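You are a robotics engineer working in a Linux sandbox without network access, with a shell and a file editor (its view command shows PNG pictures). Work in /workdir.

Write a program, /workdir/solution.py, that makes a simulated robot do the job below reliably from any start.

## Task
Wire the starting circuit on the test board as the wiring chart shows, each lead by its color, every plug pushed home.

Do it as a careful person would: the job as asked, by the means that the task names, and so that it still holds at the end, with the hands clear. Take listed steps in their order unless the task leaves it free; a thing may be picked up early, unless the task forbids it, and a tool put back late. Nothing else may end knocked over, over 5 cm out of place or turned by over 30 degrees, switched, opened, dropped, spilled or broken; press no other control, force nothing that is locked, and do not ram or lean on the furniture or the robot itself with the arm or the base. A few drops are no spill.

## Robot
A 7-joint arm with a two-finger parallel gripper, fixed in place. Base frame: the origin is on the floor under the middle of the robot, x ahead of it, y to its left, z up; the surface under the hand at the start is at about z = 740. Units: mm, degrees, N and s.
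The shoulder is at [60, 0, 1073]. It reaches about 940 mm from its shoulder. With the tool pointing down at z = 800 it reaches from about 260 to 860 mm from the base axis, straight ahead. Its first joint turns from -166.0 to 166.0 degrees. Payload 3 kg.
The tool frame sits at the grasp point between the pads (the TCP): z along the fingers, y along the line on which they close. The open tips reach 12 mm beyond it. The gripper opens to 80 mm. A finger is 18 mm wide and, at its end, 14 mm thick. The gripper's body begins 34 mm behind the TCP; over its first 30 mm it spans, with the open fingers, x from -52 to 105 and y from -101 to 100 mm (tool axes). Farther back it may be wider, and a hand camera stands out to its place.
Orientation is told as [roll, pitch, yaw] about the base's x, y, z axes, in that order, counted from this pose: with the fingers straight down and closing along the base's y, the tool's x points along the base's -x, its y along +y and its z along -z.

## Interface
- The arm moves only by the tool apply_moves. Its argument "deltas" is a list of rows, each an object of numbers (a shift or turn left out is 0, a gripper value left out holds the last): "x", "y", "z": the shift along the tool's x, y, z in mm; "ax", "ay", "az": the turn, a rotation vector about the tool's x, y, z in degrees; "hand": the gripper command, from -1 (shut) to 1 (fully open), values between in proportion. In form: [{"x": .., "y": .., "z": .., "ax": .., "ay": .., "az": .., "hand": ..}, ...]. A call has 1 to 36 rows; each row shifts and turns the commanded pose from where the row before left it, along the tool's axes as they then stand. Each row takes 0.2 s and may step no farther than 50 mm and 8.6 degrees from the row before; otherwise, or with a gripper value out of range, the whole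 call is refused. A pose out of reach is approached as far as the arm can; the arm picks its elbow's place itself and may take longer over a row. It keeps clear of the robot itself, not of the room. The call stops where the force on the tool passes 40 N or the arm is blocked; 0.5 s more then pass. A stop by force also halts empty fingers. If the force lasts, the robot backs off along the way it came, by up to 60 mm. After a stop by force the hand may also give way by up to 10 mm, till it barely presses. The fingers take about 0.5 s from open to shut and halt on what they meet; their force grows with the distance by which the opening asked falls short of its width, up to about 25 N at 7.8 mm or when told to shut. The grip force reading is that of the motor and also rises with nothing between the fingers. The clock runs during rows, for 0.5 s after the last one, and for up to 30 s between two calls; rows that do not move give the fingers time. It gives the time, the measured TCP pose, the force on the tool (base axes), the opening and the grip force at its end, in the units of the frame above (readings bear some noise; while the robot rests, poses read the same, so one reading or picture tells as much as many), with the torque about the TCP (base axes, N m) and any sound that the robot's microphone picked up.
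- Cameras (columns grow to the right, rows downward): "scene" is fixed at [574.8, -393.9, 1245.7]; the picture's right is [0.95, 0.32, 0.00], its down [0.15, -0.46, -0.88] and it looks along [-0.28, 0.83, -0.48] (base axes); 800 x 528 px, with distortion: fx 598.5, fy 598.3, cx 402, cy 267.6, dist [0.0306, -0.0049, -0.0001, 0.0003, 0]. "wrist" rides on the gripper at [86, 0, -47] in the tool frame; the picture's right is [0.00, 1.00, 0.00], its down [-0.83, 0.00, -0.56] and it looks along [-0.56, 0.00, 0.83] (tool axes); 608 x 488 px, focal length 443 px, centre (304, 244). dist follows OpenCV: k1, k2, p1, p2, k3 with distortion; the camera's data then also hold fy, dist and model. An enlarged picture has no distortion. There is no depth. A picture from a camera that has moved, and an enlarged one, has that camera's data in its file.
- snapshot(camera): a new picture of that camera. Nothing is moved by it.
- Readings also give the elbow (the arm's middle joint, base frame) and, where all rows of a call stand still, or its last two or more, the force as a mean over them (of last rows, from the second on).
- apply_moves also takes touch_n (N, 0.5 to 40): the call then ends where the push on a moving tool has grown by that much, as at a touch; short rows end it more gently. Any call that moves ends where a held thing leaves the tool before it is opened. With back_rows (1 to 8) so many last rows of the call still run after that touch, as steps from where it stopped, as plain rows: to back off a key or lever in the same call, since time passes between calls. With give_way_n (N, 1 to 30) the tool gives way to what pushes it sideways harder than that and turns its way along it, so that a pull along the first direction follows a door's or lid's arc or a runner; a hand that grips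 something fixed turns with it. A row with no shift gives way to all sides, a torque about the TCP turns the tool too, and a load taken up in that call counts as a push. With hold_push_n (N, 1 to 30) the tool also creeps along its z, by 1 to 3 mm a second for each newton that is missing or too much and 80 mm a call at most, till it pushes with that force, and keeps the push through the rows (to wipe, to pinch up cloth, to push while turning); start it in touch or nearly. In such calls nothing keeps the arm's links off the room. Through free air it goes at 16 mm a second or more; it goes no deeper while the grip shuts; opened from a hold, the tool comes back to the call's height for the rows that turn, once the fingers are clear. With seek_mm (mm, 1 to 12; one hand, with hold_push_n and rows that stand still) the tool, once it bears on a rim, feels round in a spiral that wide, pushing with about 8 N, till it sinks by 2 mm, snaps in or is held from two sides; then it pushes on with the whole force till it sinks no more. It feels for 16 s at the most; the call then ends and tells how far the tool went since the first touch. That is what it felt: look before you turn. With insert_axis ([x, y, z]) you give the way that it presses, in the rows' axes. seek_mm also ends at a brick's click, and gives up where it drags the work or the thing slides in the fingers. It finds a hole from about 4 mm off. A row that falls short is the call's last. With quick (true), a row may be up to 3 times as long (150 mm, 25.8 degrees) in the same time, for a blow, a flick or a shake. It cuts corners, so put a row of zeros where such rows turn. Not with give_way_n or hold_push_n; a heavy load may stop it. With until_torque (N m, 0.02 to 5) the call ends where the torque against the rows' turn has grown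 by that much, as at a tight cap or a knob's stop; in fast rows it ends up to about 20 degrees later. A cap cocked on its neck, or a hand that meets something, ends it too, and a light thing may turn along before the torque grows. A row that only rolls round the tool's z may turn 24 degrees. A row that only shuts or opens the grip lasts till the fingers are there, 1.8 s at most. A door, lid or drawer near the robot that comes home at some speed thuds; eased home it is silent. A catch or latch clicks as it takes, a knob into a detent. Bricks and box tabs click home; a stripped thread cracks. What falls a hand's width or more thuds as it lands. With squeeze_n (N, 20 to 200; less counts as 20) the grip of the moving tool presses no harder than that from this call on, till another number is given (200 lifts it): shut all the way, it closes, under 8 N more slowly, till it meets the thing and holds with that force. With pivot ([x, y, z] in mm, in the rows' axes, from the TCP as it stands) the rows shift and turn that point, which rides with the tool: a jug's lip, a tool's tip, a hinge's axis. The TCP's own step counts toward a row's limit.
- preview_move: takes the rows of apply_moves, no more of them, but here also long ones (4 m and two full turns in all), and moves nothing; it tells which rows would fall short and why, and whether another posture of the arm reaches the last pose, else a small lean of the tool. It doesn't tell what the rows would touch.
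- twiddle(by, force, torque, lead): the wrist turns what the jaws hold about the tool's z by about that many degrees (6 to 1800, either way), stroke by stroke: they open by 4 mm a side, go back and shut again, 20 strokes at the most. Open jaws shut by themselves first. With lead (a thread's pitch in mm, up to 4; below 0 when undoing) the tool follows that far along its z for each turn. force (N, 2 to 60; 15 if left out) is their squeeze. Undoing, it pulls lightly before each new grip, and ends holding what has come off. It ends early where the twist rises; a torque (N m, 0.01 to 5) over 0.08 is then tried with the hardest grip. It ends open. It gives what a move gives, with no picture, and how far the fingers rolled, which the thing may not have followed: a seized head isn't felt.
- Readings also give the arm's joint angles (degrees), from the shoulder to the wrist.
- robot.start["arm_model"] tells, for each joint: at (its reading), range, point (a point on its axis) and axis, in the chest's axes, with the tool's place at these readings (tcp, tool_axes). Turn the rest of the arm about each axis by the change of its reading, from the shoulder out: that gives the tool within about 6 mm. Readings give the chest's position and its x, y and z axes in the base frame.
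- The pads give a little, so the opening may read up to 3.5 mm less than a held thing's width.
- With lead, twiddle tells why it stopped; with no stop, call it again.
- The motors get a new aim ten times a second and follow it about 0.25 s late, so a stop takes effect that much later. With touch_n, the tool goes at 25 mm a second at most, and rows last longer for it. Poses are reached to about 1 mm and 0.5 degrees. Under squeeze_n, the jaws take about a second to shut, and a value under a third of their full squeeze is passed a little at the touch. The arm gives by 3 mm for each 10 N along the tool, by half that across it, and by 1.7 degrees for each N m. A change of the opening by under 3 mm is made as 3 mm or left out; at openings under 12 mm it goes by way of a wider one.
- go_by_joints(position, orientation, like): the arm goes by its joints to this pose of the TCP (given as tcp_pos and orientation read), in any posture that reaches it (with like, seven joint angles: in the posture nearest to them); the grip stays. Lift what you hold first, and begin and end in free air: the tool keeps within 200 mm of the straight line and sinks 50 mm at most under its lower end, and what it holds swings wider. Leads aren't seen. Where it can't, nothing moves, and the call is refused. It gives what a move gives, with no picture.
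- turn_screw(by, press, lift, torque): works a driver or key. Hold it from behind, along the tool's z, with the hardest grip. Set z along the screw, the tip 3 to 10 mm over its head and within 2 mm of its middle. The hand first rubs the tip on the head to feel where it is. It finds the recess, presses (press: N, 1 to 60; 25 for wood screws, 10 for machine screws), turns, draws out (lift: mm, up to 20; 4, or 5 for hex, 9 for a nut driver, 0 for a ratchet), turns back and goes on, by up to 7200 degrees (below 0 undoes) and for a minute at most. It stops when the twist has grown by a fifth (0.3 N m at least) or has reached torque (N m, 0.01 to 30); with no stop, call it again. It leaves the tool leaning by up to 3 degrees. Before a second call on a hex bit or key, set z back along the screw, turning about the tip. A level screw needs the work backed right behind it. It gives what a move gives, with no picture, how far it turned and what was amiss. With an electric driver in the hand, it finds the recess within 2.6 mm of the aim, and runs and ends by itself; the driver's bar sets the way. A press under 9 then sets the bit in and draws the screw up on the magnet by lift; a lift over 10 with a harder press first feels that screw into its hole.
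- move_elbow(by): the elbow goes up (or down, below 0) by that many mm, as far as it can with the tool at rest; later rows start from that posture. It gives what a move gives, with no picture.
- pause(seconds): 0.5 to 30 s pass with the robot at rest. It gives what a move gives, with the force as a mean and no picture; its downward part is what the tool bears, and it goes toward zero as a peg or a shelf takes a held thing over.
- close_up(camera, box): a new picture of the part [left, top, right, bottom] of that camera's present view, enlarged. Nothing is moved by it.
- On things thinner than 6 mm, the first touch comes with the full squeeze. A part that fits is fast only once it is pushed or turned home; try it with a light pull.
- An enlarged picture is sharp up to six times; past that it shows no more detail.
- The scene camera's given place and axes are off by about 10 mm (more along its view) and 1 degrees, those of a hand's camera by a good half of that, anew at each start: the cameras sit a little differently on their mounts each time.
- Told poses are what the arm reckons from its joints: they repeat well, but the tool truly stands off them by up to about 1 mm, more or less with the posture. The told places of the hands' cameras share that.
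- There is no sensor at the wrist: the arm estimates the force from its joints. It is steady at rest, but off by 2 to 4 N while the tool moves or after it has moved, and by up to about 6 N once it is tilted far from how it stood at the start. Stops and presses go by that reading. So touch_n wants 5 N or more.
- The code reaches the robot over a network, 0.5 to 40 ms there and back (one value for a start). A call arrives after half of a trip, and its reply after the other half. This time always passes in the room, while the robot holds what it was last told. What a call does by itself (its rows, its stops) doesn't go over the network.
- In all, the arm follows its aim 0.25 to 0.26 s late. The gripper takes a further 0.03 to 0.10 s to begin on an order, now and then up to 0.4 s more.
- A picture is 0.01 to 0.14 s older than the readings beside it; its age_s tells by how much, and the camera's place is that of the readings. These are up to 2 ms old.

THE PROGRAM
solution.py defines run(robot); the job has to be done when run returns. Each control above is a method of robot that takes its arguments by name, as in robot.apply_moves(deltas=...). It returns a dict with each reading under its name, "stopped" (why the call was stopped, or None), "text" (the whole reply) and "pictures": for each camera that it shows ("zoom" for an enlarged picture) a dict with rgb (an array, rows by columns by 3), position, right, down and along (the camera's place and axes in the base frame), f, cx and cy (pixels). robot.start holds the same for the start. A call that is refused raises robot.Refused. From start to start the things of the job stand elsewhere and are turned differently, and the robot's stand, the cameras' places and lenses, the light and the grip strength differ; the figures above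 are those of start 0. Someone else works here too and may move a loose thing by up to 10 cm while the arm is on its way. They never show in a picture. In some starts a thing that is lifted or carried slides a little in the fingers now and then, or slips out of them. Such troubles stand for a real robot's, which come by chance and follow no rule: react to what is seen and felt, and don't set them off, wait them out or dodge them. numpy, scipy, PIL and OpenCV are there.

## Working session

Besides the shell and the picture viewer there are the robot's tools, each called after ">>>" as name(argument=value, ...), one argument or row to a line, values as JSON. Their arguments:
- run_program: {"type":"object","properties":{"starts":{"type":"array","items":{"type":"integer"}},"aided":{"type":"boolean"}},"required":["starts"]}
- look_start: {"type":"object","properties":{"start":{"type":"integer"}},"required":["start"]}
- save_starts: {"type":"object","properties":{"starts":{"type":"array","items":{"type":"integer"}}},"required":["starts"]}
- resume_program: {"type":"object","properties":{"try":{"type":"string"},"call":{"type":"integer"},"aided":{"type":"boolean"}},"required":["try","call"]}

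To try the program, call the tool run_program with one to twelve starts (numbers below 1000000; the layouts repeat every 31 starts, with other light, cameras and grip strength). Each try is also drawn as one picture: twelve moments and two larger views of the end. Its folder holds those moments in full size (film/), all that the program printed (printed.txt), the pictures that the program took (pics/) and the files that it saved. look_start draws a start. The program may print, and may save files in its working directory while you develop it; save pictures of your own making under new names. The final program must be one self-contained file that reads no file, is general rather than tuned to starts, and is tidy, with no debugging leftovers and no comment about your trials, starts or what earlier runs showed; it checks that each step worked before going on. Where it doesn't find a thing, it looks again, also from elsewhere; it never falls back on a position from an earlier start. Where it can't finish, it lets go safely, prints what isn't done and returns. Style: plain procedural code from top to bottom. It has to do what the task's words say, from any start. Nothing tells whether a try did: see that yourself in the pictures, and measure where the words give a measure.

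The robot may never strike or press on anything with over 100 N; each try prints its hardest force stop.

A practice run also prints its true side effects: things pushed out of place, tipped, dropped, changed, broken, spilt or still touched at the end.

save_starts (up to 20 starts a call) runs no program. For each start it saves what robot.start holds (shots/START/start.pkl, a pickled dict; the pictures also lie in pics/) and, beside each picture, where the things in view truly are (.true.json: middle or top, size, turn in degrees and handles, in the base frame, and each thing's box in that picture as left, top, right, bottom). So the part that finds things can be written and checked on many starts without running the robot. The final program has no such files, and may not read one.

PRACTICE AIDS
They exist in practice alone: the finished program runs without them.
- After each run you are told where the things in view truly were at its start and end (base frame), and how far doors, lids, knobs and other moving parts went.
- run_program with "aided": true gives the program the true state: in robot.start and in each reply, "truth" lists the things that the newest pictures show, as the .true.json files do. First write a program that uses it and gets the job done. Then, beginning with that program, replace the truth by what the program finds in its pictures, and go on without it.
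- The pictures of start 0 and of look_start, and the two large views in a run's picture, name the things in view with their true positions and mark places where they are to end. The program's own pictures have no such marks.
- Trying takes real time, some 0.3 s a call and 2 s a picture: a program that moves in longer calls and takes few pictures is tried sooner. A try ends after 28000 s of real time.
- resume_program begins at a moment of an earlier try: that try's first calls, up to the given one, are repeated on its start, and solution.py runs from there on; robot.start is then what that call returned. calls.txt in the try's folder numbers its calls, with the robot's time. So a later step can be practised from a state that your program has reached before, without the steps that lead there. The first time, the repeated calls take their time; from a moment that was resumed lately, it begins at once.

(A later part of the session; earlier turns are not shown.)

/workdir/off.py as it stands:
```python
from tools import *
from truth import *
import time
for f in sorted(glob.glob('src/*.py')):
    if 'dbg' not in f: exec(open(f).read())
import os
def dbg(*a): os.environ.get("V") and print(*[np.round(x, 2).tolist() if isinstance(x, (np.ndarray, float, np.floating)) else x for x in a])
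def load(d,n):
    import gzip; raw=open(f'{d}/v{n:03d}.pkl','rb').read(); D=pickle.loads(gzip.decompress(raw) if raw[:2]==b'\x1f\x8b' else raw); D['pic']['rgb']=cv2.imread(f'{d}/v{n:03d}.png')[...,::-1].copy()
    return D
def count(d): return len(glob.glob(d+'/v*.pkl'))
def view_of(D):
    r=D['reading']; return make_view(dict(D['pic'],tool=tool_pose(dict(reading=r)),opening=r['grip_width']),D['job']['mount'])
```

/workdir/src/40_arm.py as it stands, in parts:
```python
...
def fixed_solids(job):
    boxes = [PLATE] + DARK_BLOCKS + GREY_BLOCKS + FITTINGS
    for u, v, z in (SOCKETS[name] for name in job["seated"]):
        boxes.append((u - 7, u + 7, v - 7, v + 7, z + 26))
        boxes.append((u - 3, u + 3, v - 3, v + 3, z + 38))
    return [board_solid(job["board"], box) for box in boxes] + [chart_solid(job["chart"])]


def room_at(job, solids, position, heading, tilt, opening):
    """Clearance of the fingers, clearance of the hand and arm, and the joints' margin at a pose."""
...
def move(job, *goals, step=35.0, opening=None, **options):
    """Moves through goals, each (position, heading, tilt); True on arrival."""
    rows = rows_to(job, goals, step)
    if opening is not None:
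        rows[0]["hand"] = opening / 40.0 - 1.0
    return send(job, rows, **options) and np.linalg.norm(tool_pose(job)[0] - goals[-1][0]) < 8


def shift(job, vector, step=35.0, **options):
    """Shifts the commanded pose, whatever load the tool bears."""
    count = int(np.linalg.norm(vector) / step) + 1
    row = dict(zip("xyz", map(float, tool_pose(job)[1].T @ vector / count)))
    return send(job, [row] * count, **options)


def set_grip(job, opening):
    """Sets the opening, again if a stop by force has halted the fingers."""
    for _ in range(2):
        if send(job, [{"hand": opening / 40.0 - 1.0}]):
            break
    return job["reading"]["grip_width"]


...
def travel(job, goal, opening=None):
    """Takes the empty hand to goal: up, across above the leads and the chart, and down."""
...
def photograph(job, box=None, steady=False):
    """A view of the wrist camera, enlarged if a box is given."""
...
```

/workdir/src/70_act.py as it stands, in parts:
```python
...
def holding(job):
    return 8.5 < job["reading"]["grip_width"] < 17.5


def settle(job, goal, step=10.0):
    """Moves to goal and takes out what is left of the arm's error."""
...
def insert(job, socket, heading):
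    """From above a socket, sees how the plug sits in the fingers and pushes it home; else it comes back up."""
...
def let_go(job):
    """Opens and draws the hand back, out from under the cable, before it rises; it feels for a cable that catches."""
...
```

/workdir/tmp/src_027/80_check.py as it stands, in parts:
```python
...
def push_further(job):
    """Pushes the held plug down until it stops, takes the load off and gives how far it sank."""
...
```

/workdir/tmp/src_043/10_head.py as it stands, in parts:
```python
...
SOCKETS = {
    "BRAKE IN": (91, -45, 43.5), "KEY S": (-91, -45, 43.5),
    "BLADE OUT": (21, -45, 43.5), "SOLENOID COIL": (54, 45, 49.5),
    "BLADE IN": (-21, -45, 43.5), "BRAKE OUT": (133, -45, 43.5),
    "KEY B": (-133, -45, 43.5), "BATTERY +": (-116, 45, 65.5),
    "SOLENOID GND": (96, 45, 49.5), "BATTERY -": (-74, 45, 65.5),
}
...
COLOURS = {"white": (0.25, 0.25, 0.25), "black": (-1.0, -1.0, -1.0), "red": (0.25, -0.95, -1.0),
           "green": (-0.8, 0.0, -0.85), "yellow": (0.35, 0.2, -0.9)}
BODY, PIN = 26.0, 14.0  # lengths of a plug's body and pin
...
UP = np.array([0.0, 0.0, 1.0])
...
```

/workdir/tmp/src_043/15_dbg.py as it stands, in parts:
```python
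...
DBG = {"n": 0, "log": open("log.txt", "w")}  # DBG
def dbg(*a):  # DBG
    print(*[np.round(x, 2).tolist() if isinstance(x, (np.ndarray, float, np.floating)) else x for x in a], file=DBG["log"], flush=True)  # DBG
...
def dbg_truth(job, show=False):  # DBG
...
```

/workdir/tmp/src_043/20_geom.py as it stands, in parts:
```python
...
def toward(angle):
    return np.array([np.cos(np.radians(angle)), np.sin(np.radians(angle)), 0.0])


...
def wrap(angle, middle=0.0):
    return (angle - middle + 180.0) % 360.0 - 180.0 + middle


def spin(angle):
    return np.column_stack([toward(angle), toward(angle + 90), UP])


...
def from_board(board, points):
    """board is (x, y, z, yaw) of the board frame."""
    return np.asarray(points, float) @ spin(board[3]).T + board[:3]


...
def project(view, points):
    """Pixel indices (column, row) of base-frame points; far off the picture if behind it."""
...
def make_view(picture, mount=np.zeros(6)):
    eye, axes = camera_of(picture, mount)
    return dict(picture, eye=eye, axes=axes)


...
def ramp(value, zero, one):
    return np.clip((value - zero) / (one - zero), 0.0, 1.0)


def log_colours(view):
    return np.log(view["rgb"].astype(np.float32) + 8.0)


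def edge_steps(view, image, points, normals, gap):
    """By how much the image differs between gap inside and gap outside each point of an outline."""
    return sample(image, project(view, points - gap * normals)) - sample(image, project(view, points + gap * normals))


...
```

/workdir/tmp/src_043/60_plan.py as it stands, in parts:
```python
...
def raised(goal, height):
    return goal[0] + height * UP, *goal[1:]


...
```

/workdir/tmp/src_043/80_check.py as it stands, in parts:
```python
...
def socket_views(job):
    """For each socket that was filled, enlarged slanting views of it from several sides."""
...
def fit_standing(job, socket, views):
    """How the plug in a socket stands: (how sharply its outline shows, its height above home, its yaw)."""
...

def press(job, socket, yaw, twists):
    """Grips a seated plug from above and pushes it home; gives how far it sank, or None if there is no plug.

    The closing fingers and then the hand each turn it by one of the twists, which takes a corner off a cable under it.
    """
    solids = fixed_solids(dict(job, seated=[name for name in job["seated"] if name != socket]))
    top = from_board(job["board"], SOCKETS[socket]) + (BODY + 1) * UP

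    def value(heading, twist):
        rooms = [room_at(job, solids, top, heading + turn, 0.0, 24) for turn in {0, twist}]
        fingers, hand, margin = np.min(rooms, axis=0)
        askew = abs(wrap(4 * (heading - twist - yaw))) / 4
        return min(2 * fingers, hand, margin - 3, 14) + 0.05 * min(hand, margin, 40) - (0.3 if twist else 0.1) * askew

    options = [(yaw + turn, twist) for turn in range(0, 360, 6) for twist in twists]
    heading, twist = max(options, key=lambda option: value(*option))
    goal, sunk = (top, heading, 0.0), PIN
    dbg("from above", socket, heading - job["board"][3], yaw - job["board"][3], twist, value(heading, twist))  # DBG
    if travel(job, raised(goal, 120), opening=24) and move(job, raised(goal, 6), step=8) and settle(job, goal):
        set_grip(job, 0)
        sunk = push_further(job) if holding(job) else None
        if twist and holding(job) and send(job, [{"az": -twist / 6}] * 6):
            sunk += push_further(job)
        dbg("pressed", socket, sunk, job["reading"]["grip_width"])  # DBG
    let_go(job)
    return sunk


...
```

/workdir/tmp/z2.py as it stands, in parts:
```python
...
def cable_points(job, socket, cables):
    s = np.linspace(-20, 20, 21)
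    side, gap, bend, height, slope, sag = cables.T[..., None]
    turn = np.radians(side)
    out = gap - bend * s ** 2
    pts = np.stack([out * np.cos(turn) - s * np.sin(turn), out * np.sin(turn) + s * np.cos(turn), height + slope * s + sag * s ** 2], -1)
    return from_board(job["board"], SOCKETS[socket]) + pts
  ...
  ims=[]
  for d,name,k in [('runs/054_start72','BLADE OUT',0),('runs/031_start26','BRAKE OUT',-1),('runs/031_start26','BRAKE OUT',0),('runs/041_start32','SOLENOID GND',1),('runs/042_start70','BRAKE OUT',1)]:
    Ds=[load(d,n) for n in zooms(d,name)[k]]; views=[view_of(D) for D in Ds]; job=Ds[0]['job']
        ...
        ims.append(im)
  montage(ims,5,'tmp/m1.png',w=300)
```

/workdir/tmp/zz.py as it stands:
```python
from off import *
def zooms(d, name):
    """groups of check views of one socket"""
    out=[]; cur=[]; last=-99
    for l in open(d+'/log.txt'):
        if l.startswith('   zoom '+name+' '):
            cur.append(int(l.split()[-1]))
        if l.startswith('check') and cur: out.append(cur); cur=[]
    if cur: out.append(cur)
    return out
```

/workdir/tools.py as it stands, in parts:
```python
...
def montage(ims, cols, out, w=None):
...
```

```bash
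cd /workdir && grep -E "^(check|pressed)" runs/025_start6/log.txt runs/025_start15/log.txt | cut -c1-290 | tail -30; ls runs/025_start6/v*.pkl | wc -l;  cat > tmp/z3.py <<'E'
import sys; sys.path.insert(0,'.'); sys.path.insert(0,'tmp')
from z2 import *
HUES=np.array(list(COLOURS.values())); HUES=HUES-0.9*HUES.mean(1,keepdims=True); HUES/=np.linalg.norm(HUES,axis=1,keepdims=True)
def scorer(job, socket, views):
    images = [cv2.GaussianBlur(log_colours(view), (0, 0), 1.2) for view in views]
    def scores(cables):
        line, total = cable_points(job, socket, cables), 0.0
        for view, image in zip(views, images):
            normals = np.cross(np.gradient(line, axis=1), line - view["eye"])
            normals /= np.linalg.norm(normals, axis=2, keepdims=True)
            steps = [edge_steps(view, image, line + 1.9 * sign * normals, sign * normals, 1.9) @ HUES.T for sign in (-1, 1)]
            total += ramp(np.minimum(*steps), 0.1, 0.6).mean(1) / len(views)
        return total
    return scores
starts = np.array([(side, gap, bend, 0.3, slope, sag) for side in range(0, 360, 10) for gap in (4.5, 6.5) for bend in (0, 0.012, 0.024) for slope in (-0.3, -0.15, 0, 0.15, 0.3) for sag in (0.005, 0.015,0.03)])
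ims=[]
np.set_printoptions(linewidth=250,suppress=True)
for d,name,k in [('runs/054_start72','BLADE OUT',0),('runs/031_start26','BRAKE OUT',-1),('runs/031_start26','BRAKE OUT',0),('runs/041_start32','SOLENOID GND',1),('runs/041_start32','SOLENOID GND',0),('runs/025_start6','BATTERY -',0),('runs/025_start15','BATTERY -',0),('runs/025_start15','BATTERY -',-1)]:
    if not zooms(d,name): print('none',d); continue
    Ds=[load(d,n) for n in zooms(d,name)[k]]; views=[view_of(D) for D in Ds]; job=Ds[0]['job']
    f=scorer(job,name,views); A=f(starts); S=A.reshape(36,-1,5).max(1)
    c=starts[(A*[1,0.6,1,1,1]).max(1).argmax()]
    print(d,name,np.round(c,3),wrap(c[0]-job['board'][3]))
    for i,col in enumerate(COLOURS): print('  ',col.ljust(7),' '.join('%2d'%(100*x) for x in S[:,i]))
    for v in (views*5)[:5]:
        im=v['rgb'][...,::-1].copy()
        for p in project(v,cable_points(job,name,c[None])[0]): cv2.circle(im,tuple(int(x) for x in p),4,(255,0,255),-1)
        ims.append(im)
montage(ims,5,'tmp/m1.png',w=240)
E
python tmp/z3.py
```

```text
runs/025_start6/log.txt:check 0.6 {'BRAKE IN': '0.80 0.7', 'KEY S': '0.78 0.1', 'SOLENOID COIL': '0.88 1.1', 'BLADE OUT': '0.85 0.4', 'BRAKE OUT': '0.85 -0.1', 'BLADE IN': '0.83 0.4', 'KEY B': '0.84 0.7', 'BATTERY +': '0.85 1.1', 'SOLENOID GND': '0.81 1.2'}
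runs/025_start6/log.txt:pressed BRAKE IN 0.8 11.3
runs/025_start6/log.txt:pressed SOLENOID COIL 1.1 11.3
runs/025_start6/log.txt:pressed KEY B 0.8 11.6
runs/025_start6/log.txt:pressed BATTERY + 1.2 11.3
runs/025_start6/log.txt:pressed SOLENOID GND 1.4 11.3
runs/025_start6/log.txt:check 0.5 {'BRAKE IN': '0.81 0.3', 'KEY S': '0.80 0.0', 'SOLENOID COIL': '0.85 0.0', 'BLADE OUT': '0.85 0.5', 'BRAKE OUT': '0.86 -0.2', 'BLADE IN': '0.88 0.7', 'KEY B': '0.84 0.0', 'BATTERY +': '0.88 0.5', 'SOLENOID GND': '0.81 -0.2'}
runs/025_start6/log.txt:pressed BLADE IN 0.9 11.3
runs/025_start6/log.txt:check 0.5 {'BRAKE IN': '0.82 0.3', 'KEY S': '0.79 0.0', 'SOLENOID COIL': '0.84 0.0', 'BLADE OUT': '0.87 0.5', 'BRAKE OUT': '0.87 0.0', 'BLADE IN': '0.88 0.2', 'KEY B': '0.86 0.2', 'BATTERY +': '0.85 0.3', 'SOLENOID GND': '0.81 -0.1'}
runs/025_start15/log.txt:check 0.3 {'KEY S': '0.75 -0.3', 'BRAKE IN': '0.80 0.0', 'SOLENOID COIL': '0.82 0.0', 'BLADE OUT': '0.83 0.5', 'BRAKE OUT': '0.86 0.8', 'BLADE IN': '0.81 0.4', 'KEY B': '0.85 -0.5', 'BATTERY +': '0.83 -0.6', 'SOLENOID GND': '0.80 0.2', 'BATTERY -': '0.73 1.5'}
runs/025_start15/log.txt:pressed BRAKE OUT 1.5 11.3
runs/025_start15/log.txt:pressed BATTERY - 2.6 11.3
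runs/025_start15/log.txt:check 0.2 {'KEY S': '0.74 0.0', 'BRAKE IN': '0.80 0.1', 'SOLENOID COIL': '0.84 0.0', 'BLADE OUT': '0.83 0.8', 'BRAKE OUT': '0.86 0.0', 'BLADE IN': '0.79 0.8', 'KEY B': '0.85 -0.3', 'BATTERY +': '0.81 -0.7', 'SOLENOID GND': '0.79 0.5', 'BATTERY -': '0.72 2.3'}
runs/025_start15/log.txt:pressed BLADE OUT 1.1 11.1
runs/025_start15/log.txt:pressed BLADE IN 0.8 11.5
runs/025_start15/log.txt:pressed BATTERY - 1.4 11.3
runs/025_start15/log.txt:check 0.2 {'KEY S': '0.79 0.0', 'BRAKE IN': '0.80 0.3', 'SOLENOID COIL': '0.85 0.2', 'BLADE OUT': '0.83 0.1', 'BRAKE OUT': '0.85 0.0', 'BLADE IN': '0.81 0.0', 'KEY B': '0.86 -0.4', 'BATTERY +': '0.86 -0.2', 'SOLENOID GND': '0.81 0.3', 'BATTERY -': '0.72 2.5'}
runs/025_start15/log.txt:pressed BATTERY - 1.7 11.3
runs/025_start15/log.txt:check 0.0 {'KEY S': '0.79 0.6', 'BRAKE IN': '0.81 0.5', 'SOLENOID COIL': '0.83 0.0', 'BLADE OUT': '0.83 0.0', 'BRAKE OUT': '0.83 -0.2', 'BLADE IN': '0.81 0.6', 'KEY B': '0.84 -0.1', 'BATTERY +': '0.85 0.0', 'SOLENOID GND': '0.79 0.3', 'BATTERY -': '0.72 2.7'}
361
runs/054_start72 BLADE OUT [110.      4.5     0.      0.3    -0.15    0.015] 155.21309282563578
   white   15 13 19 20 19 19 17 16 16 15 17 21 23 25 23 22 20 17 20 16 19 12 17 17 20 18 17 17 17 21 18 18 17 20 19 17
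   black   19 18 19 20 19 21 22 27 34 31 31 26 24 22 17 17 16 17 14 15 14 19 23 20 19 20 27 25 29 26 23 20 18 18 20 18
   red     11  9  9  8  8  8 10 11  9 10  9  7  7  9  8  9 11 12 11 11 14 13 14 14 18 19 22 21 21 20 17 17 15 14 13 12
   green   10  8  9 13 13 14 12 16 16 16 20 32 30 22 23  9  8  7  7  8 10 11 11 12 13 17 18 17 16 14 14 13 16 15 13 12
   yellow  10 10  9  9  8  7  9  8  7  9  8  6  6  6  7  8  9  9 10 10 13 12 13 15 18 20 21 21 21 18 16 17 15 14 12 11
runs/031_start26 BRAKE OUT [230.      6.5     0.024   0.3     0.15    0.015] -85.00415610209058
   white   15 14 13 13 10 10 10  9  9 10 11 16 17 18 17 13 13 13 15 18 13 11 10 11 14 16 24 21 24 22 16 16 16 14 14 18
   black   18 20 19 19 19 20 21 28 26 24 26 22 22 24 23 22 19 22 26 29 37 34 42 43 37 27 22 16 16 15 16 13 12 13 15 15
   red      6  7  6  6  6  8  8  8 11 12 12  8  5  5  7  6  6  7 10  8  5  4  4  4  6 10 10 10 10 12  9  9  7  8  9  9
   green    4  4  5  7  9  9  9 13 10  8  5  8  6  7  8  6  3  5 10 13 19 30 34 41 31 19 15  9  8  8  7  5  3  3  4  6
   yellow   7  7  7  7  7  7  8  9 13 13 11  9  5  6  8  6  6  7 10  9  8  8  8 10 11 11 11 11 12 12 10  9  7  9 10  9
runs/031_start26 BRAKE OUT [220.      4.5     0.      0.3     0.      0.015] -95.00415610209058
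   white   15 15 18 13 11 12 10  9  9 10 12 16 19 17 17 14 11 13 15 13 10 13 13 14 17 17 20 20 20 18 15 16 14 13 17 16
   black   18 20 21 21 19 20 21 24 26 26 23 20 22 21 21 21 20 18 24 31 40 38 44 38 25 23 20 14 14 19 19 14 14 15 17 17
   red      4  3  4  4  4  4  4  4  6  4  4  5  3  3  4  3  3  4  9  6  5  5  4  6  4  4  3  4  6  7  8  8  8  7  6  7
   green    5  6  7  6  5 10 12 12 13  8  6  7  4  4  4  4  4  7 10 15 22 39 41 30 28 12  9  6  6  6  6  6  6  6  5  9
   yellow   4  3  4  4  4  3  4  5  6  5  3  5  3  4  4  3  4  4 10  9  8 10 10 10  8  6  5  4  5  7  8  8  8  7  7  6
runs/041_start32 SOLENOID GND [310.      6.5     0.024   0.3     0.15    0.03 ] 85.01896783058407
   white   13 15 17 17 19 25 26 24 21 23 15 12  9  9  8 13 15 16 21 19 23 19 18 19 15 19 17 16 20 17 17 20 19 14 17 16
   black   22 20 19 19 23 21 21 23 24 22 21 24 24 22 20 21 19 16 22 18 17 18 19 16 18 16 16 19 25 32 32 33 38 37 30 23
   red      9  9  9 10 14 14 12 18 24 17 15 14 13 14 13 15 14 12 12 12  9  9  9  7  8  8 10 13 10 10  9 10 10  7  8  9
   green   21 19 16 15 13 12 13 16 23 18 17 16 13 12 11 11 11 10  9  9 10  9  9 12  9 10 10 11 14 25 37 42 40 34 28 19
   yellow  12 11 14 14 17 18 16 23 27 21 18 15 12 13 14 14 16 13 16 14 12 12 12  9 10  8  8 11  7  8 10 12 11  8 11 12
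runs/041_start32 SOLENOID GND [310.      6.5     0.012   0.3     0.15    0.015] 85.01896783058407
   white   13 19 21 18 21 21 24 23 24 23 16 11 11  9  9 10 12 14 22 20 21 20 16 17 17 16 15 15 17 18 17 16 16 14 13 13
   black   21 20 18 15 21 20 20 21 22 23 23 25 25 24 20 21 23 18 19 17 16 17 17 14 14 13 15 21 35 36 36 44 39 34 26 23
   red     11  9  9 11 13 15 13 19 22 19 17 12 13 11 13 14 15 13 14 10  9 10 10  8  9 10 10 13  9 10 10  8 10  5  6  8
   green   21 19 19 16 16 14 13 18 23 21 19 18 15 13 12 13 14 13 10  9  8 10 11 10 11  9 11 12 24 27 42 45 42 32 24 22
   yellow  13 11 14 14 16 18 17 23 25 23 20 17 14 15 18 17 17 15 16 13 13 12 12 11 10  9  9 11  7  9 12 14 13 11 13 12
none runs/025_start6
runs/025_start15 BATTERY - [40.     4.5    0.012  0.3   -0.15   0.015] 130.03800278028825
   white   11 17 21 41 49 48 43 38 31 21 15 16 17 14 12 12 11  9  9 11 13 14 15 18 21 23 21 19 17 17 14 13 14 11 10  9
   black   17 16 17 15 20 21 25 31 32 25 21 18 22 13 14 13 15 14 17 24 29 29 28 32 32 31 24 23 20 17 16 16 21 15 17 17
   red     11 10  8  6  3  4  7  8  8  9  9 11 13 14 16 16 15 15 15 17 19 19 19 18 21 20 21 18 18 19 17 16 16 15 17 12
   green    5  6  4  2  2  3  5  5  5  5  4  6  7  9  8  8  8  8  7  8 10  8  9  9  9  9  8  7  8  9  9  8  8  7  6  6
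   yellow  12 10  9  7  2  5  7  7  9 11 11 13 14 15 19 19 20 17 18 20 21 22 24 22 23 22 24 21 21 22 22 19 17 16 18 12
runs/025_start15 BATTERY - [40.     4.5    0.012  0.3   -0.15   0.015] 130.03800278028825
   white   11 16 22 39 46 44 44 34 30 24 15 18 17 19 13 13 10  8 12 10 12 13 15 17 21 22 28 28 26 22 19 16 16 13 13 10
   black   19 18 19 22 20 20 29 31 33 30 25 21 23 18 16 14 15 15 18 23 29 28 28 35 35 33 33 24 20 20 17 18 19 16 18 21
   red     11 10  8  6  2  3  6  6  8  8  8 11 13 14 17 16 17 16 15 17 18 19 18 18 20 23 28 33 33 30 25 21 16 15 16 12
   green    5  4  4  3  2  2  4  5  6  7  6  7  7 10 10 11 10 10  9  8 10  9 10 10 11 10  9  8  8  8  9  9  8  8  6  6
   yellow  12 10  9  7  3  5  6  8  8 10 11 12 13 15 20 18 19 17 18 19 20 21 22 22 22 25 27 32 31 29 25 19 16 17 18 12
```

```bash
cd /workdir && cp -r src tmp/src_054 && cat > tmp/p1.py <<'E'
import sys; sys.path.insert(0,'.')
from ed import *
f='src/80_check.py'
s=open(f).read()
i=s.index('def press(')
s=s[:i]+'''def cable_side(job, socket, views):
    """The bearing from a socket at which the views best show a cable passing under the foot of its plug."""
    along = np.linspace(-20, 20, 21)
    shapes = np.array([np.column_stack([gap - bend * along ** 2, along, 0.3 + slope * along + sag * along ** 2])
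                       for gap in (4.5, 6.5) for bend in (0, 0.012, 0.024)
                       for slope in (-0.3, -0.15, 0, 0.15, 0.3) for sag in (0.005, 0.015, 0.03)])
    lines = from_board(job["board"], SOCKETS[socket]) + [shapes @ spin(side).T for side in range(0, 360, 10)]
    hues = np.array([np.subtract(tone, 0.9 * np.mean(tone)) for name, tone in COLOURS.items() if name != "black"])
    total = 0.0
    for view in views:
        image = cv2.GaussianBlur(log_colours(view), (0, 0), 1.2) @ hues.T / np.linalg.norm(hues, axis=1)
        normals = np.cross(np.gradient(lines, axis=2), lines - view["eye"])
        normals /= np.linalg.norm(normals, axis=3, keepdims=True)
        steps = [edge_steps(view, image, lines + 1.9 * outward, outward, 1.9) for outward in (normals, -normals)]
        total += ramp(np.minimum(*steps), 0.1, 0.6).mean(2)
    dbg("cable side", socket, total.max((1, 2)).argmax() * 10 - job["board"][3], total.max() / len(views))  # DBG
    return 10.0 * total.max((1, 2)).argmax()


def plan_press(job, socket, yaw, side):
    """The goals by which the fingers come to a seated plug from above.  If a side is given and there is room,
    their tips go down astride of the plug and sweep toward that side, which pushes a cable out from under it."""
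    solids = fixed_solids(dict(job, seated=[name for name in job["seated"] if name != socket]))
    mouth, options = from_board(job["board"], SOCKETS[socket]), []
    for heading in yaw + np.arange(0, 360, 6):
        options.append(([(mouth + (BODY + 1) * UP, heading, 0.0)], -0.1 * abs(wrap(4 * (heading - yaw))) / 4))
        askew = 90 if side is None else wrap(2 * (heading - side)) / 2
        if abs(askew) < 50:
            sweep = [(mouth + ahead * toward(side + askew) + height * UP, heading, 0.0)
                     for ahead, height in ((-19, BODY + 1), (-19, 12.5), (3, 12.5), (3, 19))]
            options.append((sweep, 30 - 0.2 * abs(askew)))

    def value(goals, liking):
        fingers, hand, margin = np.min([room_at(job, solids, *goal, 23) for goal in goals], axis=0)
        room = min(2 * fingers, hand, margin - 3, 14)
        return room + 0.05 * min(hand, margin, 40) + (liking if room > 1 else min(liking, 0))

    dbg("from above", socket, [(len(o[0]), round(wrap(o[0][0][1] - job["board"][3])), round(value(*o), 1)) for o in sorted(options, key=lambda o: -value(*o))[:3]])  # DBG
    return max(options, key=lambda option: value(*option))[0]


def press(job, goals):
    """Grips a seated plug and pushes it home; gives how far it sank, or None if there is no plug."""
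    sunk = PIN
    if travel(job, raised(goals[0], 120), opening=23) and move(job, raised(goals[0], 6), step=8):
        if settle(job, goals[0]) and all(move(job, goal, step=2, touch_n=20) for goal in goals[1:]):
            set_grip(job, 0)
            sunk = push_further(job) if holding(job) else None
        dbg("pressed", sunk, job["reading"]["grip_width"])  # DBG
    let_go(job)
    return sunk


def check_board(job):
    """Looks at every plug that was put in, presses those that stand high and strikes off those that are out.

    Gives the sockets whose plugs it could not confirm to be home.
    """
    pressed, doubtful = {}, []
    for attempt in range(6):
        job["popped"], views = False, socket_views(job)
        seen = {name: fit_standing(job, name, views[name]) if views[name] else (0.0, 0.0, 0.0) for name in views}
        clear = {name: height for name, (score, height, _) in seen.items() if score > 0.65}
        level = np.clip(np.percentile(list(clear.values()) or [0], 35), -0.2, 0.6)
        dbg_truth(job, True); dbg("check", level, {name: "%.2f %.1f" % (score, height - level) for name, (score, height, _) in seen.items()})  # DBG
        firm = [name for name, sunk in pressed.items() if sunk < 1.5]
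        doubtful = [name for name in seen
                    if (clear[name] - level > (1.4 if name in firm else 1.0) if name in clear else name not in firm)]
        if not doubtful or attempt == 5:
            break
        for name in doubtful:
            yaw = seen[name][2] if name in clear else job["seated"][name]
            side = cable_side(job, name, views[name]) if name in pressed and name in clear else None
            pressed[name] = press(job, plan_press(job, name, yaw, side))
            if pressed[name] is None:
                del job["seated"][name], pressed[name]
    return doubtful
'''
open(f,'w').write(s)
E
python tmp/p1.py; for d in 031_start26 041_start32 025_start15; do echo $d; tail -4 runs/$d/calls.txt | cut -c1-150; done; grep -n -E "^(check|pressed)" -A2 runs/041_start32/log.txt | cut -c1-120; head -3 runs/041_start32/calls.txt; head -3 runs/041_start32/log.txt
```

```text
031_start26
1036 1346.0 s close_up
1037 1348.1 s apply_moves
1038 1349.7 s apply_moves
1039 1349.7 s close_up
041_start32
1306 1729.9 s close_up
1307 1730.0 s close_up
1308 1730.0 s close_up
1309 1730.0 s close_up
025_start15
1983 2773.0 s close_up
1984 2775.1 s apply_moves
1985 2776.6 s apply_moves
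1986 2776.6 s close_up
125:check 0.2 {'KEY S': '0.81 0.4', 'BRAKE IN': '0.84 -0.0', 'BLADE OUT': '0.87 0.0', 'SOLENOID COIL': '0.86 -0.0', 'BRA
126-from above SOLENOID GND 223.89 133.89 0 15.19
127-   mv t=1588.1 n=1 [-23.6, 137.4, 244.3] sw 188 tilt -15 F [0.0, -1.1, -0.4] w 79.8 [-28, 16, -20, 110, 2, 70, -194]
--
139:pressed SOLENOID GND 2.0 13.0
140-   mv t=1612.7 n=1 [95.0, 46.5, 75.7] sw -35 tilt 0 F [-1.1, -2.8, 3.5] w 22.5 [-38, 20, -22, 139, 19, 24, 15]  
141-   mv t=1621.2 n=18 [95.0, 44.2, 271.3] sw -35 tilt 0 F [-0.5, -1.2, 0.1] w 22.5 [-32, -7, -30, 135, -5, 51, 32]  
--
265:check 0.25 {'KEY S': '0.77 0.3', 'BRAKE IN': '0.82 -0.0', 'BLADE OUT': '0.86 -0.0', 'SOLENOID COIL': '0.82 0.1', 'BR
266-from above SOLENOID GND 380.27 224.27 -24 15.39
267-   mv t=1671.8 n=1 [-24.0, 137.8, 245.2] sw 189 tilt -15 F [-0.7, -1.4, -0.9] w 80.0 [-50, 15, 3, 110, -4, 70, -190]
--
281:pressed SOLENOID GND 0.2 11.2
282-   mv t=1689.8 n=1 [95.3, 44.2, 76.7] sw 98 tilt -0 F [0.3, -0.7, 0.5] w 23.2 [-52, 18, -10, 140, 9, 23, -110]  
283-   mv t=1698.3 n=18 [96.5, 44.2, 276.0] sw 98 tilt -0 F [-1.7, -1.8, -0.7] w 23.2 [-50, -7, -13, 135, -2, 52, -103] 
--
407:check 0.32 {'KEY S': '0.79 0.2', 'BRAKE IN': '0.82 -0.0', 'BLADE OUT': '0.86 -0.1', 'SOLENOID COIL': '0.84 0.3', 'BR
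1 0.0 s snapshot
2 5.0 s apply_moves
3 7.7 s go_by_joints
   mv t=1533.8 n=1 [-24.3, 137.7, 339.5] sw 189 tilt 0 F [-0.7, -2.5, 0.0] w 79.8 [-55, 1, 7, 116, 0, 63, -193]  
   mv t=1541.5 n=36 [-88.3, -69.2, 247.8] sw -55 tilt -8 F [-2.2, -1.8, -0.5] w 79.8 [-75, -39, 42, 163, 26, 46, 32]  
   mv t=1542.2 n=1 [-90.5, -74.7, 245.5] sw -62 tilt -8 F [0.2, -2.4, -0.6] w 79.8 [-75, -40, 43, 163, 28, 48, 38]  
```

```bash
cd /workdir && cat > tmp/e4.py <<'E'
dbg(check_board(job))
E
python mkres.py runs/044_start72 135 "$(cat tmp/e4.py)"; awk '$2>1583 && $2<1590' runs/041_start32/calls.txt | tail -5
```

```text
1127 1588.1 s apply_moves
1128 1588.9 s move_elbow
```

>>> resume_program(
  try="043_start72",
  call=700,
)

```text
start 72: the program ran to its end; ended at 1529 s after 554 calls; force stops 0; side effects: none; picture: runs/055_start72/film.png
truly, at the start (base frame, mm): red jumper lead middle [158.0, 714.0, 743.0]; red bullet plug middle [53.0, 642.0, 746.0], turned -46.0 degrees; red bullet plug middle [83.0, 610.0, 746.0], turned -46.0 degrees; white jumper lead middle [576.0, 251.0, 743.0]; white bullet plug middle [477.0, 170.0, 746.0], turned -41.0 degrees; white bullet plug middle [510.0, 141.0, 746.0], turned -41.0 degrees; yellow jumper lead middle [110.0, 591.0, 743.0]; yellow bullet plug middle [1.0, 524.0, 746.0], turned -48.0 degrees; yellow bullet plug middle [30.0, 491.0, 746.0], turned -48.0 degrees; green jumper lead middle [7.0, 655.0, 743.0]; green bullet plug middle [-112.0, 626.0, 746.0], turned -77.0 degrees; green bullet plug middle [-102.0, 583.0, 746.0], turned -77.0 degrees; black jumper lead middle [427.0, 226.0, 743.0]; black bullet plug middle [300.0, 230.0, 746.0], turned -86.0 degrees; black bullet plug middle [306.0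, 188.0, 746.0], turned -82.0 degrees; wiring chart middle [501.0, 571.0, 873.0], turned -47.0 degrees
truly, at the end (base frame, mm): red jumper lead middle [205.0, 448.0, 889.0]; red bullet plug middle [247.0, 539.0, 813.0], turned -84.0 degrees; red bullet plug middle [172.0, 487.0, 791.0], turned 154.0 degrees; white jumper lead middle [237.0, 367.0, 797.0]; white bullet plug middle [330.0, 329.0, 791.0], turned 178.0 degrees; white bullet plug middle [202.0, 457.0, 791.0], turned -91.0 degrees; yellow jumper lead middle [257.0, 360.0, 813.0]; yellow bullet plug middle [360.0, 299.0, 791.0], turned 70.0 degrees; yellow bullet plug middle [251.0, 408.0, 791.0], turned -141.0 degrees; green jumper lead middle [276.0, 370.0, 797.0]; green bullet plug middle [281.0, 378.0, 793.0], turned -32.0 degrees; green bullet plug middle [367.0, 419.0, 797.0], turned 85.0 degrees; black jumper lead middle [296.0, 439.0, 824.0]; black bullet plug middle [277.0, 509.0, 813.0], turned 0.0 degrees; black bullet plug middle [397.0, 389.0, 797.0], turned 84.0 degrees; wiring chart middle [501.0, 571.0, 873.0], turned -47.0 degrees
```

```bash
cd /workdir && d=$(ls -d runs/*_start72 | tail -1); grep -E -A16 "^(check|cable side)" $d/log.txt | grep -v -E "zoom|pic" | cut -c1-260 | tail -50; python mkres.py runs/031_start26 291 "$(cat tmp/e4.py)"
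```

```text
   mv t=1301.8 n=1 [-23.5, 137.2, 245.5] sw 180 tilt -15 F [0.8, -0.2, -1.2] w 79.7 [55, 27, 4, 91, -1, 77, -175]  
   mv t=1306.3 n=20 [37.4, -53.5, 244.2] sw 56 tilt -0 F [0.2, 1.0, 0.2] w 23.3 [56, -14, 2, 148, 1, 45, -51]  
   mv t=1307.4 n=2 [37.7, -53.0, 190.9] sw 56 tilt 0 F [0.9, 0.4, -0.8] w 23.3 [55, -7, 3, 150, 0, 37, -50]  
   mv t=1311.0 n=15 [37.8, -53.4, 76.8] sw 56 tilt 0 F [-1.4, 0.4, -0.4] w 23.3 [55, 12, 3, 151, -3, 17, -48]  
   mv t=1311.7 n=1 [38.0, -53.5, 70.2] sw 57 tilt -0 F [0.4, -0.3, -0.8] w 23.3 [54, 13, 4, 151, -2, 16, -49]  
   mv t=1313.8 n=8 [38.5, -53.3, 59.5] sw 57 tilt -0 F [-1.5, -2.0, 8.8] w 23.5 [54, 15, 3, 151, -3, 14, -48]  
   mv t=1316.1 n=12 [31.7, -49.2, 60.3] sw 56 tilt 1 F [0.2, -2.6, 2.9] w 23.5 [55, 15, 3, 149, -3, 16, -47]  stopped in row 9: the force on the tool changed by as much as was asked; the commanded pos
pressed 14.0 23.5
   mv t=1316.8 n=1 [31.7, -49.2, 60.4] sw 56 tilt 1 F [0.9, -2.5, 2.5] w 23.3 [55, 15, 3, 149, -3, 16, -47]  
   mv t=1326.0 n=19 [30.9, -47.4, 274.5] sw 56 tilt 0 F [-1.1, 0.6, -1.6] w 23.3 [53, -15, 5, 144, 1, 51, -51]  
   mv t=1326.8 n=1 [31.0, -47.6, 274.1] sw 56 tilt 1 F [-1.2, 0.4, -1.5] w 23.3 [53, -15, 5, 144, 1, 51, -51]  
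   mv t=1330.9 n=18 [-107.1, -89.4, 244.8] sw -76 tilt -15 F [-0.2, 0.5, -1.2] w 80.1 [38, -14, 44, 145, -8, 45, 92]  
   mv t=1331.6 n=1 [-107.6, -89.9, 230.2] sw -75 tilt -15 F [0.0, 1.2, 0.4] w 80.1 [37, -12, 44, 145, -10, 42, 93]  
--
check 0.2 {'BRAKE IN': '0.74 0.1', 'KEY S': '0.72 0.0', 'SOLENOID COIL': '0.82 0.1', 'BLADE OUT': '0.76 2.4', 'BRAKE OUT': '0.84 -0.2', 'BLADE IN': '0.79 -0.1', 'KEY B': '0.78 -0.0', 'BATTERY +': '0.83 0.0', 'SOLENOID GND': '0.81 0.1', 'BATTERY -': '0.77 -0.1'
cable side BLADE OUT 155.21 0.39
from above BLADE OUT [(4, -25, np.float64(32.5)), (4, -19, np.float64(31.5)), (4, -37, np.float64(31.4))]
   mv t=1384.5 n=1 [-24.2, 137.2, 244.3] sw 180 tilt -15 F [2.9, 0.3, -0.9] w 80.1 [55, 27, 4, 92, -1, 76, -175]  
   mv t=1389.0 n=20 [38.7, -52.8, 244.6] sw 58 tilt -0 F [0.7, 1.0, -0.3] w 22.8 [56, -14, 2, 148, 1, 46, -52]  
   mv t=1390.0 n=2 [38.4, -53.6, 190.7] sw 58 tilt 0 F [-0.7, 1.4, 0.7] w 22.8 [56, -7, 2, 151, 0, 37, -52]  
   mv t=1393.5 n=15 [38.5, -53.1, 76.6] sw 58 tilt 0 F [1.2, 0.4, 0.3] w 22.8 [55, 12, 3, 151, -2, 17, -50]  
   mv t=1394.2 n=1 [38.3, -53.1, 70.6] sw 58 tilt 0 F [0.3, 1.2, -0.4] w 22.8 [55, 13, 3, 151, -2, 16, -50]  
   mv t=1396.3 n=8 [38.0, -52.6, 59.5] sw 58 tilt -0 F [-1.4, -3.3, 6.5] w 23.0 [55, 15, 2, 150, -2, 15, -50]  
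   mv t=1398.3 n=11 [31.8, -48.8, 59.9] sw 58 tilt 0 F [0.2, -0.1, 6.0] w 22.8 [55, 15, 3, 149, -3, 16, -49]  stopped in row 7: the force on the tool changed by as much as was asked; the commanded pos
pressed 14.0 22.8
   mv t=1399.0 n=1 [31.9, -48.8, 60.2] sw 58 tilt 0 F [-0.3, 0.0, 3.7] w 22.8 [55, 15, 3, 149, -3, 16, -49]  
   mv t=1408.2 n=19 [31.7, -49.2, 274.2] sw 57 tilt 0 F [0.7, 0.7, -3.6] w 22.8 [53, -16, 5, 145, 2, 51, -53]  
   mv t=1408.9 n=1 [32.1, -48.3, 274.1] sw 57 tilt 0 F [0.2, 0.1, -3.5] w 22.8 [53, -16, 5, 145, 2, 51, -52]  
   mv t=1413.1 n=18 [-108.0, -90.1, 244.9] sw -76 tilt -15 F [-0.6, 1.2, -1.3] w 80.1 [36, -14, 45, 145, -7, 45, 91]  
   mv t=1413.8 n=1 [-106.9, -89.0, 229.8] sw -75 tilt -15 F [-0.1, 1.3, -0.2] w 80.1 [35, -12, 46, 146, -9, 42, 92]  
--
check -0.01 {'BRAKE IN': '0.75 0.4', 'KEY S': '0.72 0.0', 'SOLENOID COIL': '0.84 0.4', 'BLADE OUT': '0.78 2.9', 'BRAKE OUT': '0.85 -0.1', 'BLADE IN': '0.80 -0.0', 'KEY B': '0.78 -0.1', 'BATTERY +': '0.83 0.3', 'SOLENOID GND': '0.81 -0.1', 'BATTERY -': '0.77 0.
cable side BLADE OUT 155.21 0.32
from above BLADE OUT [(4, -25, np.float64(32.6)), (4, -31, np.float64(31.5)), (4, -19, np.float64(31.4))]
   mv t=1466.9 n=1 [-24.1, 137.3, 243.9] sw 180 tilt -15 F [1.4, -0.1, -2.9] w 80.1 [55, 27, 5, 91, -1, 77, -175]  
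   mv t=1471.4 n=20 [39.0, -53.2, 245.0] sw 59 tilt -0 F [0.4, 0.0, -0.8] w 23.0 [56, -14, 2, 148, 1, 46, -53]  
   mv t=1472.4 n=2 [38.6, -52.7, 190.5] sw 59 tilt -0 F [-0.5, 1.4, -1.6] w 23.0 [55, -7, 2, 150, 1, 37, -54]  
   mv t=1475.9 n=15 [38.7, -52.8, 76.9] sw 59 tilt 0 F [-0.3, 0.6, 0.0] w 23.0 [55, 12, 3, 151, -3, 17, -50]  
   mv t=1476.6 n=1 [38.2, -52.8, 70.4] sw 58 tilt -0 F [0.9, -0.7, 0.9] w 23.0 [54, 13, 4, 151, -2, 17, -51]  
   mv t=1478.8 n=8 [37.8, -52.3, 59.1] sw 59 tilt -0 F [-1.0, -2.9, 12.2] w 23.3 [54, 15, 3, 150, -3, 14, -50]  
   mv t=1481.0 n=11 [29.5, -47.7, 60.0] sw 58 tilt 0 F [0.4, -1.8, 3.1] w 23.1 [55, 16, 3, 149, -3, 16, -49]  stopped in row 9: the force on the tool changed by as much as was asked; the commanded pos
pressed 14.0 23.1
   mv t=1481.8 n=1 [29.5, -47.7, 60.0] sw 58 tilt 0 F [-1.2, -0.4, 2.3] w 23.1 [54, 16, 4, 149, -3, 16, -50]  
   mv t=1491.0 n=19 [29.3, -47.1, 274.6] sw 58 tilt -0 F [0.0, 1.1, -2.1] w 23.0 [53, -16, 6, 145, 2, 51, -53]  
   mv t=1491.7 n=1 [29.2, -47.1, 274.5] sw 58 tilt 0 F [-0.5, 0.5, -2.6] w 23.0 [53, -15, 6, 144, 2, 51, -54]  
   mv t=1495.8 n=18 [-106.2, -88.2, 244.7] sw -75 tilt -15 F [-0.4, 1.6, 0.4] w 79.7 [36, -14, 45, 145, -8, 44, 91]  
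   mv t=1496.5 n=1 [-108.2, -90.3, 229.8] sw -76 tilt -15 F [-1.5, 1.1, -1.0] w 79.7 [35, -12, 46, 145, -9, 42, 93]  
--
check 0.31 {'BRAKE IN': '0.77 0.2', 'KEY S': '0.76 0.1', 'SOLENOID COIL': '0.86 -0.0', 'BLADE OUT': '0.80 2.8', 'BRAKE OUT': '0.85 -0.1', 'BLADE IN': '0.82 0.1', 'KEY B': '0.81 -0.2', 'BATTERY +': '0.83 -0.0', 'SOLENOID GND': '0.83 0.0', 'BATTERY -': '0.77 0.0
['BLADE OUT']
```

>>> resume_program(
  try="031_start26",
  call=1039,
)

```text
start 26: the program ran to its end; ended at 1560 s after 264 calls; force stops 2, the hardest at 44 N; side effects: none; picture: runs/056_start26/film.png
truly, at the start (base frame, mm): red jumper lead middle [166.0, 466.0, 743.0]; red bullet plug middle [70.0, 382.0, 746.0], turned -39.0 degrees; red bullet plug middle [105.0, 355.0, 746.0], turned -39.0 degrees; white jumper lead middle [563.0, 84.0, 743.0]; white bullet plug middle [475.0, -9.0, 746.0], turned -33.0 degrees; white bullet plug middle [512.0, -33.0, 746.0], turned -34.0 degrees; yellow jumper lead middle [227.0, 419.0, 748.0]; yellow bullet plug middle [156.0, 314.0, 746.0], turned -21.0 degrees; yellow bullet plug middle [197.0, 299.0, 746.0], turned -21.0 degrees; green jumper lead middle [26.0, 654.0, 743.0]; green bullet plug middle [-12.0, 532.0, 746.0], turned -7.0 degrees; green bullet plug middle [32.0, 527.0, 746.0], turned -7.0 degrees; black jumper lead middle [578.0, 149.0, 744.0]; black bullet plug middle [459.0, 102.0, 746.0], turned -59.0 degrees; black bullet plug middle [482.0, 65.0, 746.0], turned -59.0 degrees; wiring chart middle [625.0, 432.0, 873.0], turned -52.0 degrees
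truly, at the end (base frame, mm): red jumper lead middle [336.0, 333.0, 847.0]; red bullet plug middle [354.0, 433.0, 813.0], turned -20.0 degrees; red bullet plug middle [278.0, 381.0, 791.0], turned 155.0 degrees; white jumper lead middle [431.0, 338.0, 808.0]; white bullet plug middle [308.0, 352.0, 791.0], turned 6.0 degrees; white bullet plug middle [436.0, 223.0, 791.0], turned -26.0 degrees; yellow jumper lead middle [361.0, 217.0, 803.0]; yellow bullet plug middle [466.0, 193.0, 791.0], turned 17.0 degrees; yellow bullet plug middle [357.0, 302.0, 791.0], turned -140.0 degrees; green jumper lead middle [443.0, 233.0, 832.0]; green bullet plug middle [387.0, 272.0, 791.0], turned 147.0 degrees; green bullet plug middle [474.0, 313.0, 797.0], turned 75.0 degrees; black jumper lead middle [442.0, 391.0, 867.0]; black bullet plug middle [503.0, 283.0, 797.0], turned -26.0 degrees; black bullet plug middle [383.0, 403.0, 813.0], turned 80.0 degrees; wiring chart middle [625.0, 432.0, 873.0], turned -52.0 degrees
```

```bash
cd /workdir && d=$(ls -d runs/*_start26 | tail -1); grep -E -A16 "^(check|cable side)" $d/log.txt | grep -v -E "zoom|pic" | cut -c1-260 | tail -50
```

```text
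check 0.35 {'BRAKE IN': '0.74 -0.1', 'KEY S': '0.75 0.3', 'SOLENOID COIL': '0.80 -0.0', 'BLADE OUT': '0.86 0.3', 'BRAKE OUT': '0.85 1.6', 'BLADE IN': '0.88 -0.1', 'KEY B': '0.84 0.1', 'BATTERY +': '0.83 0.1', 'BATTERY -': '0.77 0.0', 'SOLENOID GND': '0.83 -0.4
from above BRAKE OUT [(1, -29, np.float64(15.3)), (1, 61, np.float64(15.2)), (1, -119, np.float64(15.2))]
   mv t=1409.6 n=1 [-24.1, 137.7, 243.8] sw 193 tilt -15 F [-1.8, 1.1, 0.5] w 79.9 [46, 23, 0, 97, -2, 74, -188]  
   mv t=1414.1 n=20 [131.5, -45.5, 246.7] sw 83 tilt 0 F [-1.1, 1.0, -1.0] w 22.7 [33, -10, -8, 144, -2, 46, -78]  
   mv t=1415.0 n=2 [133.7, -45.4, 190.3] sw 84 tilt -0 F [-1.1, -0.1, -0.4] w 22.7 [33, -3, -8, 146, 0, 37, -81]  
   mv t=1418.6 n=15 [133.2, -44.5, 76.7] sw 84 tilt -0 F [-0.8, 1.1, 1.1] w 22.7 [36, 14, -9, 147, 7, 19, -86]  
   mv t=1419.3 n=1 [133.2, -44.9, 70.7] sw 84 tilt -0 F [-0.8, 1.1, 1.4] w 22.7 [36, 15, -9, 146, 7, 18, -86]  
   mv t=1420.3 n=1 [133.2, -44.5, 71.1] sw 84 tilt -0 F [0.9, 1.7, 1.5] w 11.3 [35, 15, -8, 146, 8, 19, -86]  
   mv t=1422.0 n=6 [133.5, -44.3, 70.5] sw 84 tilt -0 F [-2.5, 0.7, 20.4] w 11.3 [35, 16, -8, 146, 8, 18, -86]  
   mv t=1423.1 n=3 [133.5, -44.5, 70.7] sw 84 tilt -0 F [2.3, 3.3, 2.5] w 11.3 [35, 15, -8, 146, 8, 18, -86]  
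further 0.6                         
pressed 0.6 11.3
   mv t=1424.3 n=1 [133.3, -44.6, 70.5] sw 84 tilt -0 F [-1.2, 1.0, 0.4] w 23.2 [35, 16, -8, 146, 8, 18, -86]  
   mv t=1433.1 n=18 [133.1, -45.5, 274.8] sw 84 tilt 0 F [-0.3, 1.3, -0.4] w 23.5 [35, -13, -10, 142, -3, 51, -78]  
   mv t=1433.9 n=1 [133.2, -45.5, 274.7] sw 84 tilt 0 F [-0.2, 1.2, -0.3] w 23.5 [35, -13, -10, 142, -3, 51, -78]  
   mv t=1438.0 n=18 [-107.5, -90.5, 245.2] sw -57 tilt -15 F [0.3, 0.9, -1.0] w 79.9 [26, -29, 40, 159, 7, 39, 63]  
   mv t=1438.8 n=1 [-107.0, -89.8, 229.7] sw -56 tilt -15 F [-0.3, 1.1, -0.2] w 79.9 [24, -27, 41, 160, 6, 36, 64]  
--
check 0.41 {'BRAKE IN': '0.74 -0.3', 'KEY S': '0.76 0.0', 'SOLENOID COIL': '0.80 -0.2', 'BLADE OUT': '0.86 0.3', 'BRAKE OUT': '0.85 1.7', 'BLADE IN': '0.88 0.0', 'KEY B': '0.86 0.0', 'BATTERY +': '0.84 0.1', 'BATTERY -': '0.78 0.1', 'SOLENOID GND': '0.84 -0.3'
cable side BRAKE OUT 275.0 0.38
from above BRAKE OUT [(4, 61, np.float64(27.6)), (4, -119, np.float64(27.6)), (4, -125, np.float64(26.5))]
   mv t=1491.5 n=1 [-24.6, 137.1, 244.8] sw 193 tilt -15 F [-1.1, 1.1, -1.1] w 79.9 [54, 24, -9, 97, 1, 74, -190]  
   mv t=1493.5 n=7 [142.6, -27.8, 245.3] sw 174 tilt -0 F [0.8, 1.5, -0.9] w 23.5 [45, -7, -20, 140, -3, 47, -169]  
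   mv t=1494.5 n=2 [142.3, -28.0, 190.5] sw 174 tilt -0 F [-1.2, 0.7, 0.0] w 23.5 [45, 0, -20, 142, 0, 38, -171]  
   mv t=1498.0 n=15 [142.6, -27.9, 76.7] sw 174 tilt 0 F [-1.1, 1.1, -0.7] w 23.5 [44, 17, -17, 143, 13, 21, -181]  
   mv t=1498.8 n=1 [142.2, -27.8, 69.8] sw 174 tilt -0 F [-1.6, 1.6, -0.9] w 23.5 [43, 18, -16, 142, 14, 21, -182]  
   mv t=1499.5 n=1 [142.4, -28.2, 71.2] sw 174 tilt -0 F [-1.3, 1.1, -0.8] w 23.5 [43, 18, -16, 143, 14, 21, -182]  
   mv t=1500.3 n=1 [141.2, -29.3, 70.1] sw 174 tilt 0 F [-1.2, 0.9, -1.0] w 23.5 [44, 18, -16, 143, 13, 20, -181]  
   mv t=1502.5 n=8 [142.2, -27.9, 59.5] sw 174 tilt 0 F [-5.0, -0.1, 10.2] w 23.2 [42, 20, -14, 142, 15, 19, -182]  
   mv t=1505.4 n=12 [134.0, -42.8, 59.1] sw 174 tilt 1 F [6.4, 3.5, 13.4] w 23.0 [42, 18, -14, 146, 15, 16, -182]  
   mv t=1506.8 n=4 [130.8, -49.7, 59.6] sw 174 tilt 0 F [5.1, 1.5, 7.4] w 23.2 [42, 17, -14, 147, 14, 17, -182]  
   mv t=1507.7 n=1 [132.3, -50.9, 59.7] sw 174 tilt -0 F [4.3, -2.0, 7.1] w 13.0 [43, 17, -15, 147, 14, 17, -181]  
   mv t=1509.4 n=6 [132.0, -50.5, 58.9] sw 174 tilt -0 F [0.0, -5.8, 22.2] w 12.7 [45, 18, -16, 147, 16, 17, -182]  
   mv t=1510.6 n=3 [132.0, -50.6, 59.3] sw 174 tilt -0 F [4.9, -3.8, 9.5] w 12.4 [45, 18, -16, 147, 15, 17, -182]  
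further 0.8                                                       
pressed 0.8 12.4
--
check 0.2 {'BRAKE IN': '0.74 -0.2', 'KEY S': '0.76 0.2', 'SOLENOID COIL': '0.81 -0.1', 'BLADE OUT': '0.85 0.7', 'BRAKE OUT': '0.81 0.4', 'BLADE IN': '0.90 -0.0', 'KEY B': '0.84 0.0', 'BATTERY +': '0.82 0.3', 'BATTERY -': '0.77 -0.1', 'SOLENOID GND': '0.83 0.0'
[]
```

```bash
cd /workdir && cat > tmp/e5.py <<'E'
socket = "BLADE OUT"; mouth = from_board(job["board"], SOCKETS[socket])
def shot(l):
    job["reading"] = robot.pause(seconds=0.5); dbg(l, job["reading"]["force"], job["reading"]["moment"]); w = photograph(job, steady=True); px = project(w, mouth)
    x0, y0 = np.clip(px - [150, 130], 0, [307, 247]); im = photograph(job, [x0, y0, x0 + 300, y0 + 240], steady=True)["rgb"][..., ::-1].copy()
    DBG["s"] = DBG.get("s", 0) + 1; cv2.putText(im, l, (8, 28), 0, 0.9, (255, 255, 0), 2); cv2.imwrite("s%03d.jpg" % DBG["s"], im)
    px = project(make_view(robot.start["pictures"]["scene"]), mouth + 25 * UP)
    im = robot.close_up(camera="scene", box=[int(x) for x in (*(px - [75, 55]), *(px + [75, 55]))])["pictures"]["zoom"]["rgb"][..., ::-1].copy()
    DBG["s"] += 1; cv2.imwrite("s%03d.jpg" % DBG["s"], im)
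goals = plan_press(job, socket, 0.0, job["board"][3] + 155)
travel(job, raised(goals[0], 120), opening=23); move(job, goals[0], step=8)
move(job, goals[1], step=2, touch_n=20); shot("down")
shift(job, (goals[2][0] - goals[1][0]) * 0.4, step=2, touch_n=25); shot("swept 0.4")
shift(job, (goals[2][0] - goals[1][0]) * 0.6, step=2, touch_n=25); shot("swept")
E
python mkres.py runs/044_start72 135 "$(cat tmp/e5.py)"
```

```text
(no output)
```

>>> resume_program(
  try="043_start72",
  call=700,
)

```text
start 72: the program ran to its end; ended at 1094 s after 24 calls; force stops 1, the hardest at 40 N; side effects: sc green lead is still touched; sc black lead is still touched; picture: runs/057_start72/film.png
truly, at the start (base frame, mm): red jumper lead middle [158.0, 714.0, 743.0]; red bullet plug middle [53.0, 642.0, 746.0], turned -46.0 degrees; red bullet plug middle [83.0, 610.0, 746.0], turned -46.0 degrees; white jumper lead middle [576.0, 251.0, 743.0]; white bullet plug middle [477.0, 170.0, 746.0], turned -41.0 degrees; white bullet plug middle [510.0, 141.0, 746.0], turned -41.0 degrees; yellow jumper lead middle [110.0, 591.0, 743.0]; yellow bullet plug middle [1.0, 524.0, 746.0], turned -48.0 degrees; yellow bullet plug middle [30.0, 491.0, 746.0], turned -48.0 degrees; green jumper lead middle [7.0, 655.0, 743.0]; green bullet plug middle [-112.0, 626.0, 746.0], turned -77.0 degrees; green bullet plug middle [-102.0, 583.0, 746.0], turned -77.0 degrees; black jumper lead middle [427.0, 226.0, 743.0]; black bullet plug middle [300.0, 230.0, 746.0], turned -86.0 degrees; black bullet plug middle [306.0, 188.0, 746.0], turned -82.0 degrees; wiring chart middle [501.0, 571.0, 873.0], turned -47.0 degrees
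truly, at the end (base frame, mm): white jumper lead middle [236.0, 367.0, 797.0]; white bullet plug middle [330.0, 329.0, 791.0], turned 179.0 degrees; yellow jumper lead middle [257.0, 360.0, 816.0]; yellow bullet plug middle [360.0, 299.0, 791.0], turned 70.0 degrees; green jumper lead middle [274.0, 374.0, 797.0]; green bullet plug middle [280.0, 379.0, 793.0], turned -35.0 degrees; green bullet plug middle [367.0, 419.0, 797.0], turned 85.0 degrees; black jumper lead middle [295.0, 439.0, 823.0]; black bullet plug middle [397.0, 389.0, 797.0], turned 84.0 degrees; wiring chart middle [501.0, 571.0, 873.0], turned -47.0 degrees
```

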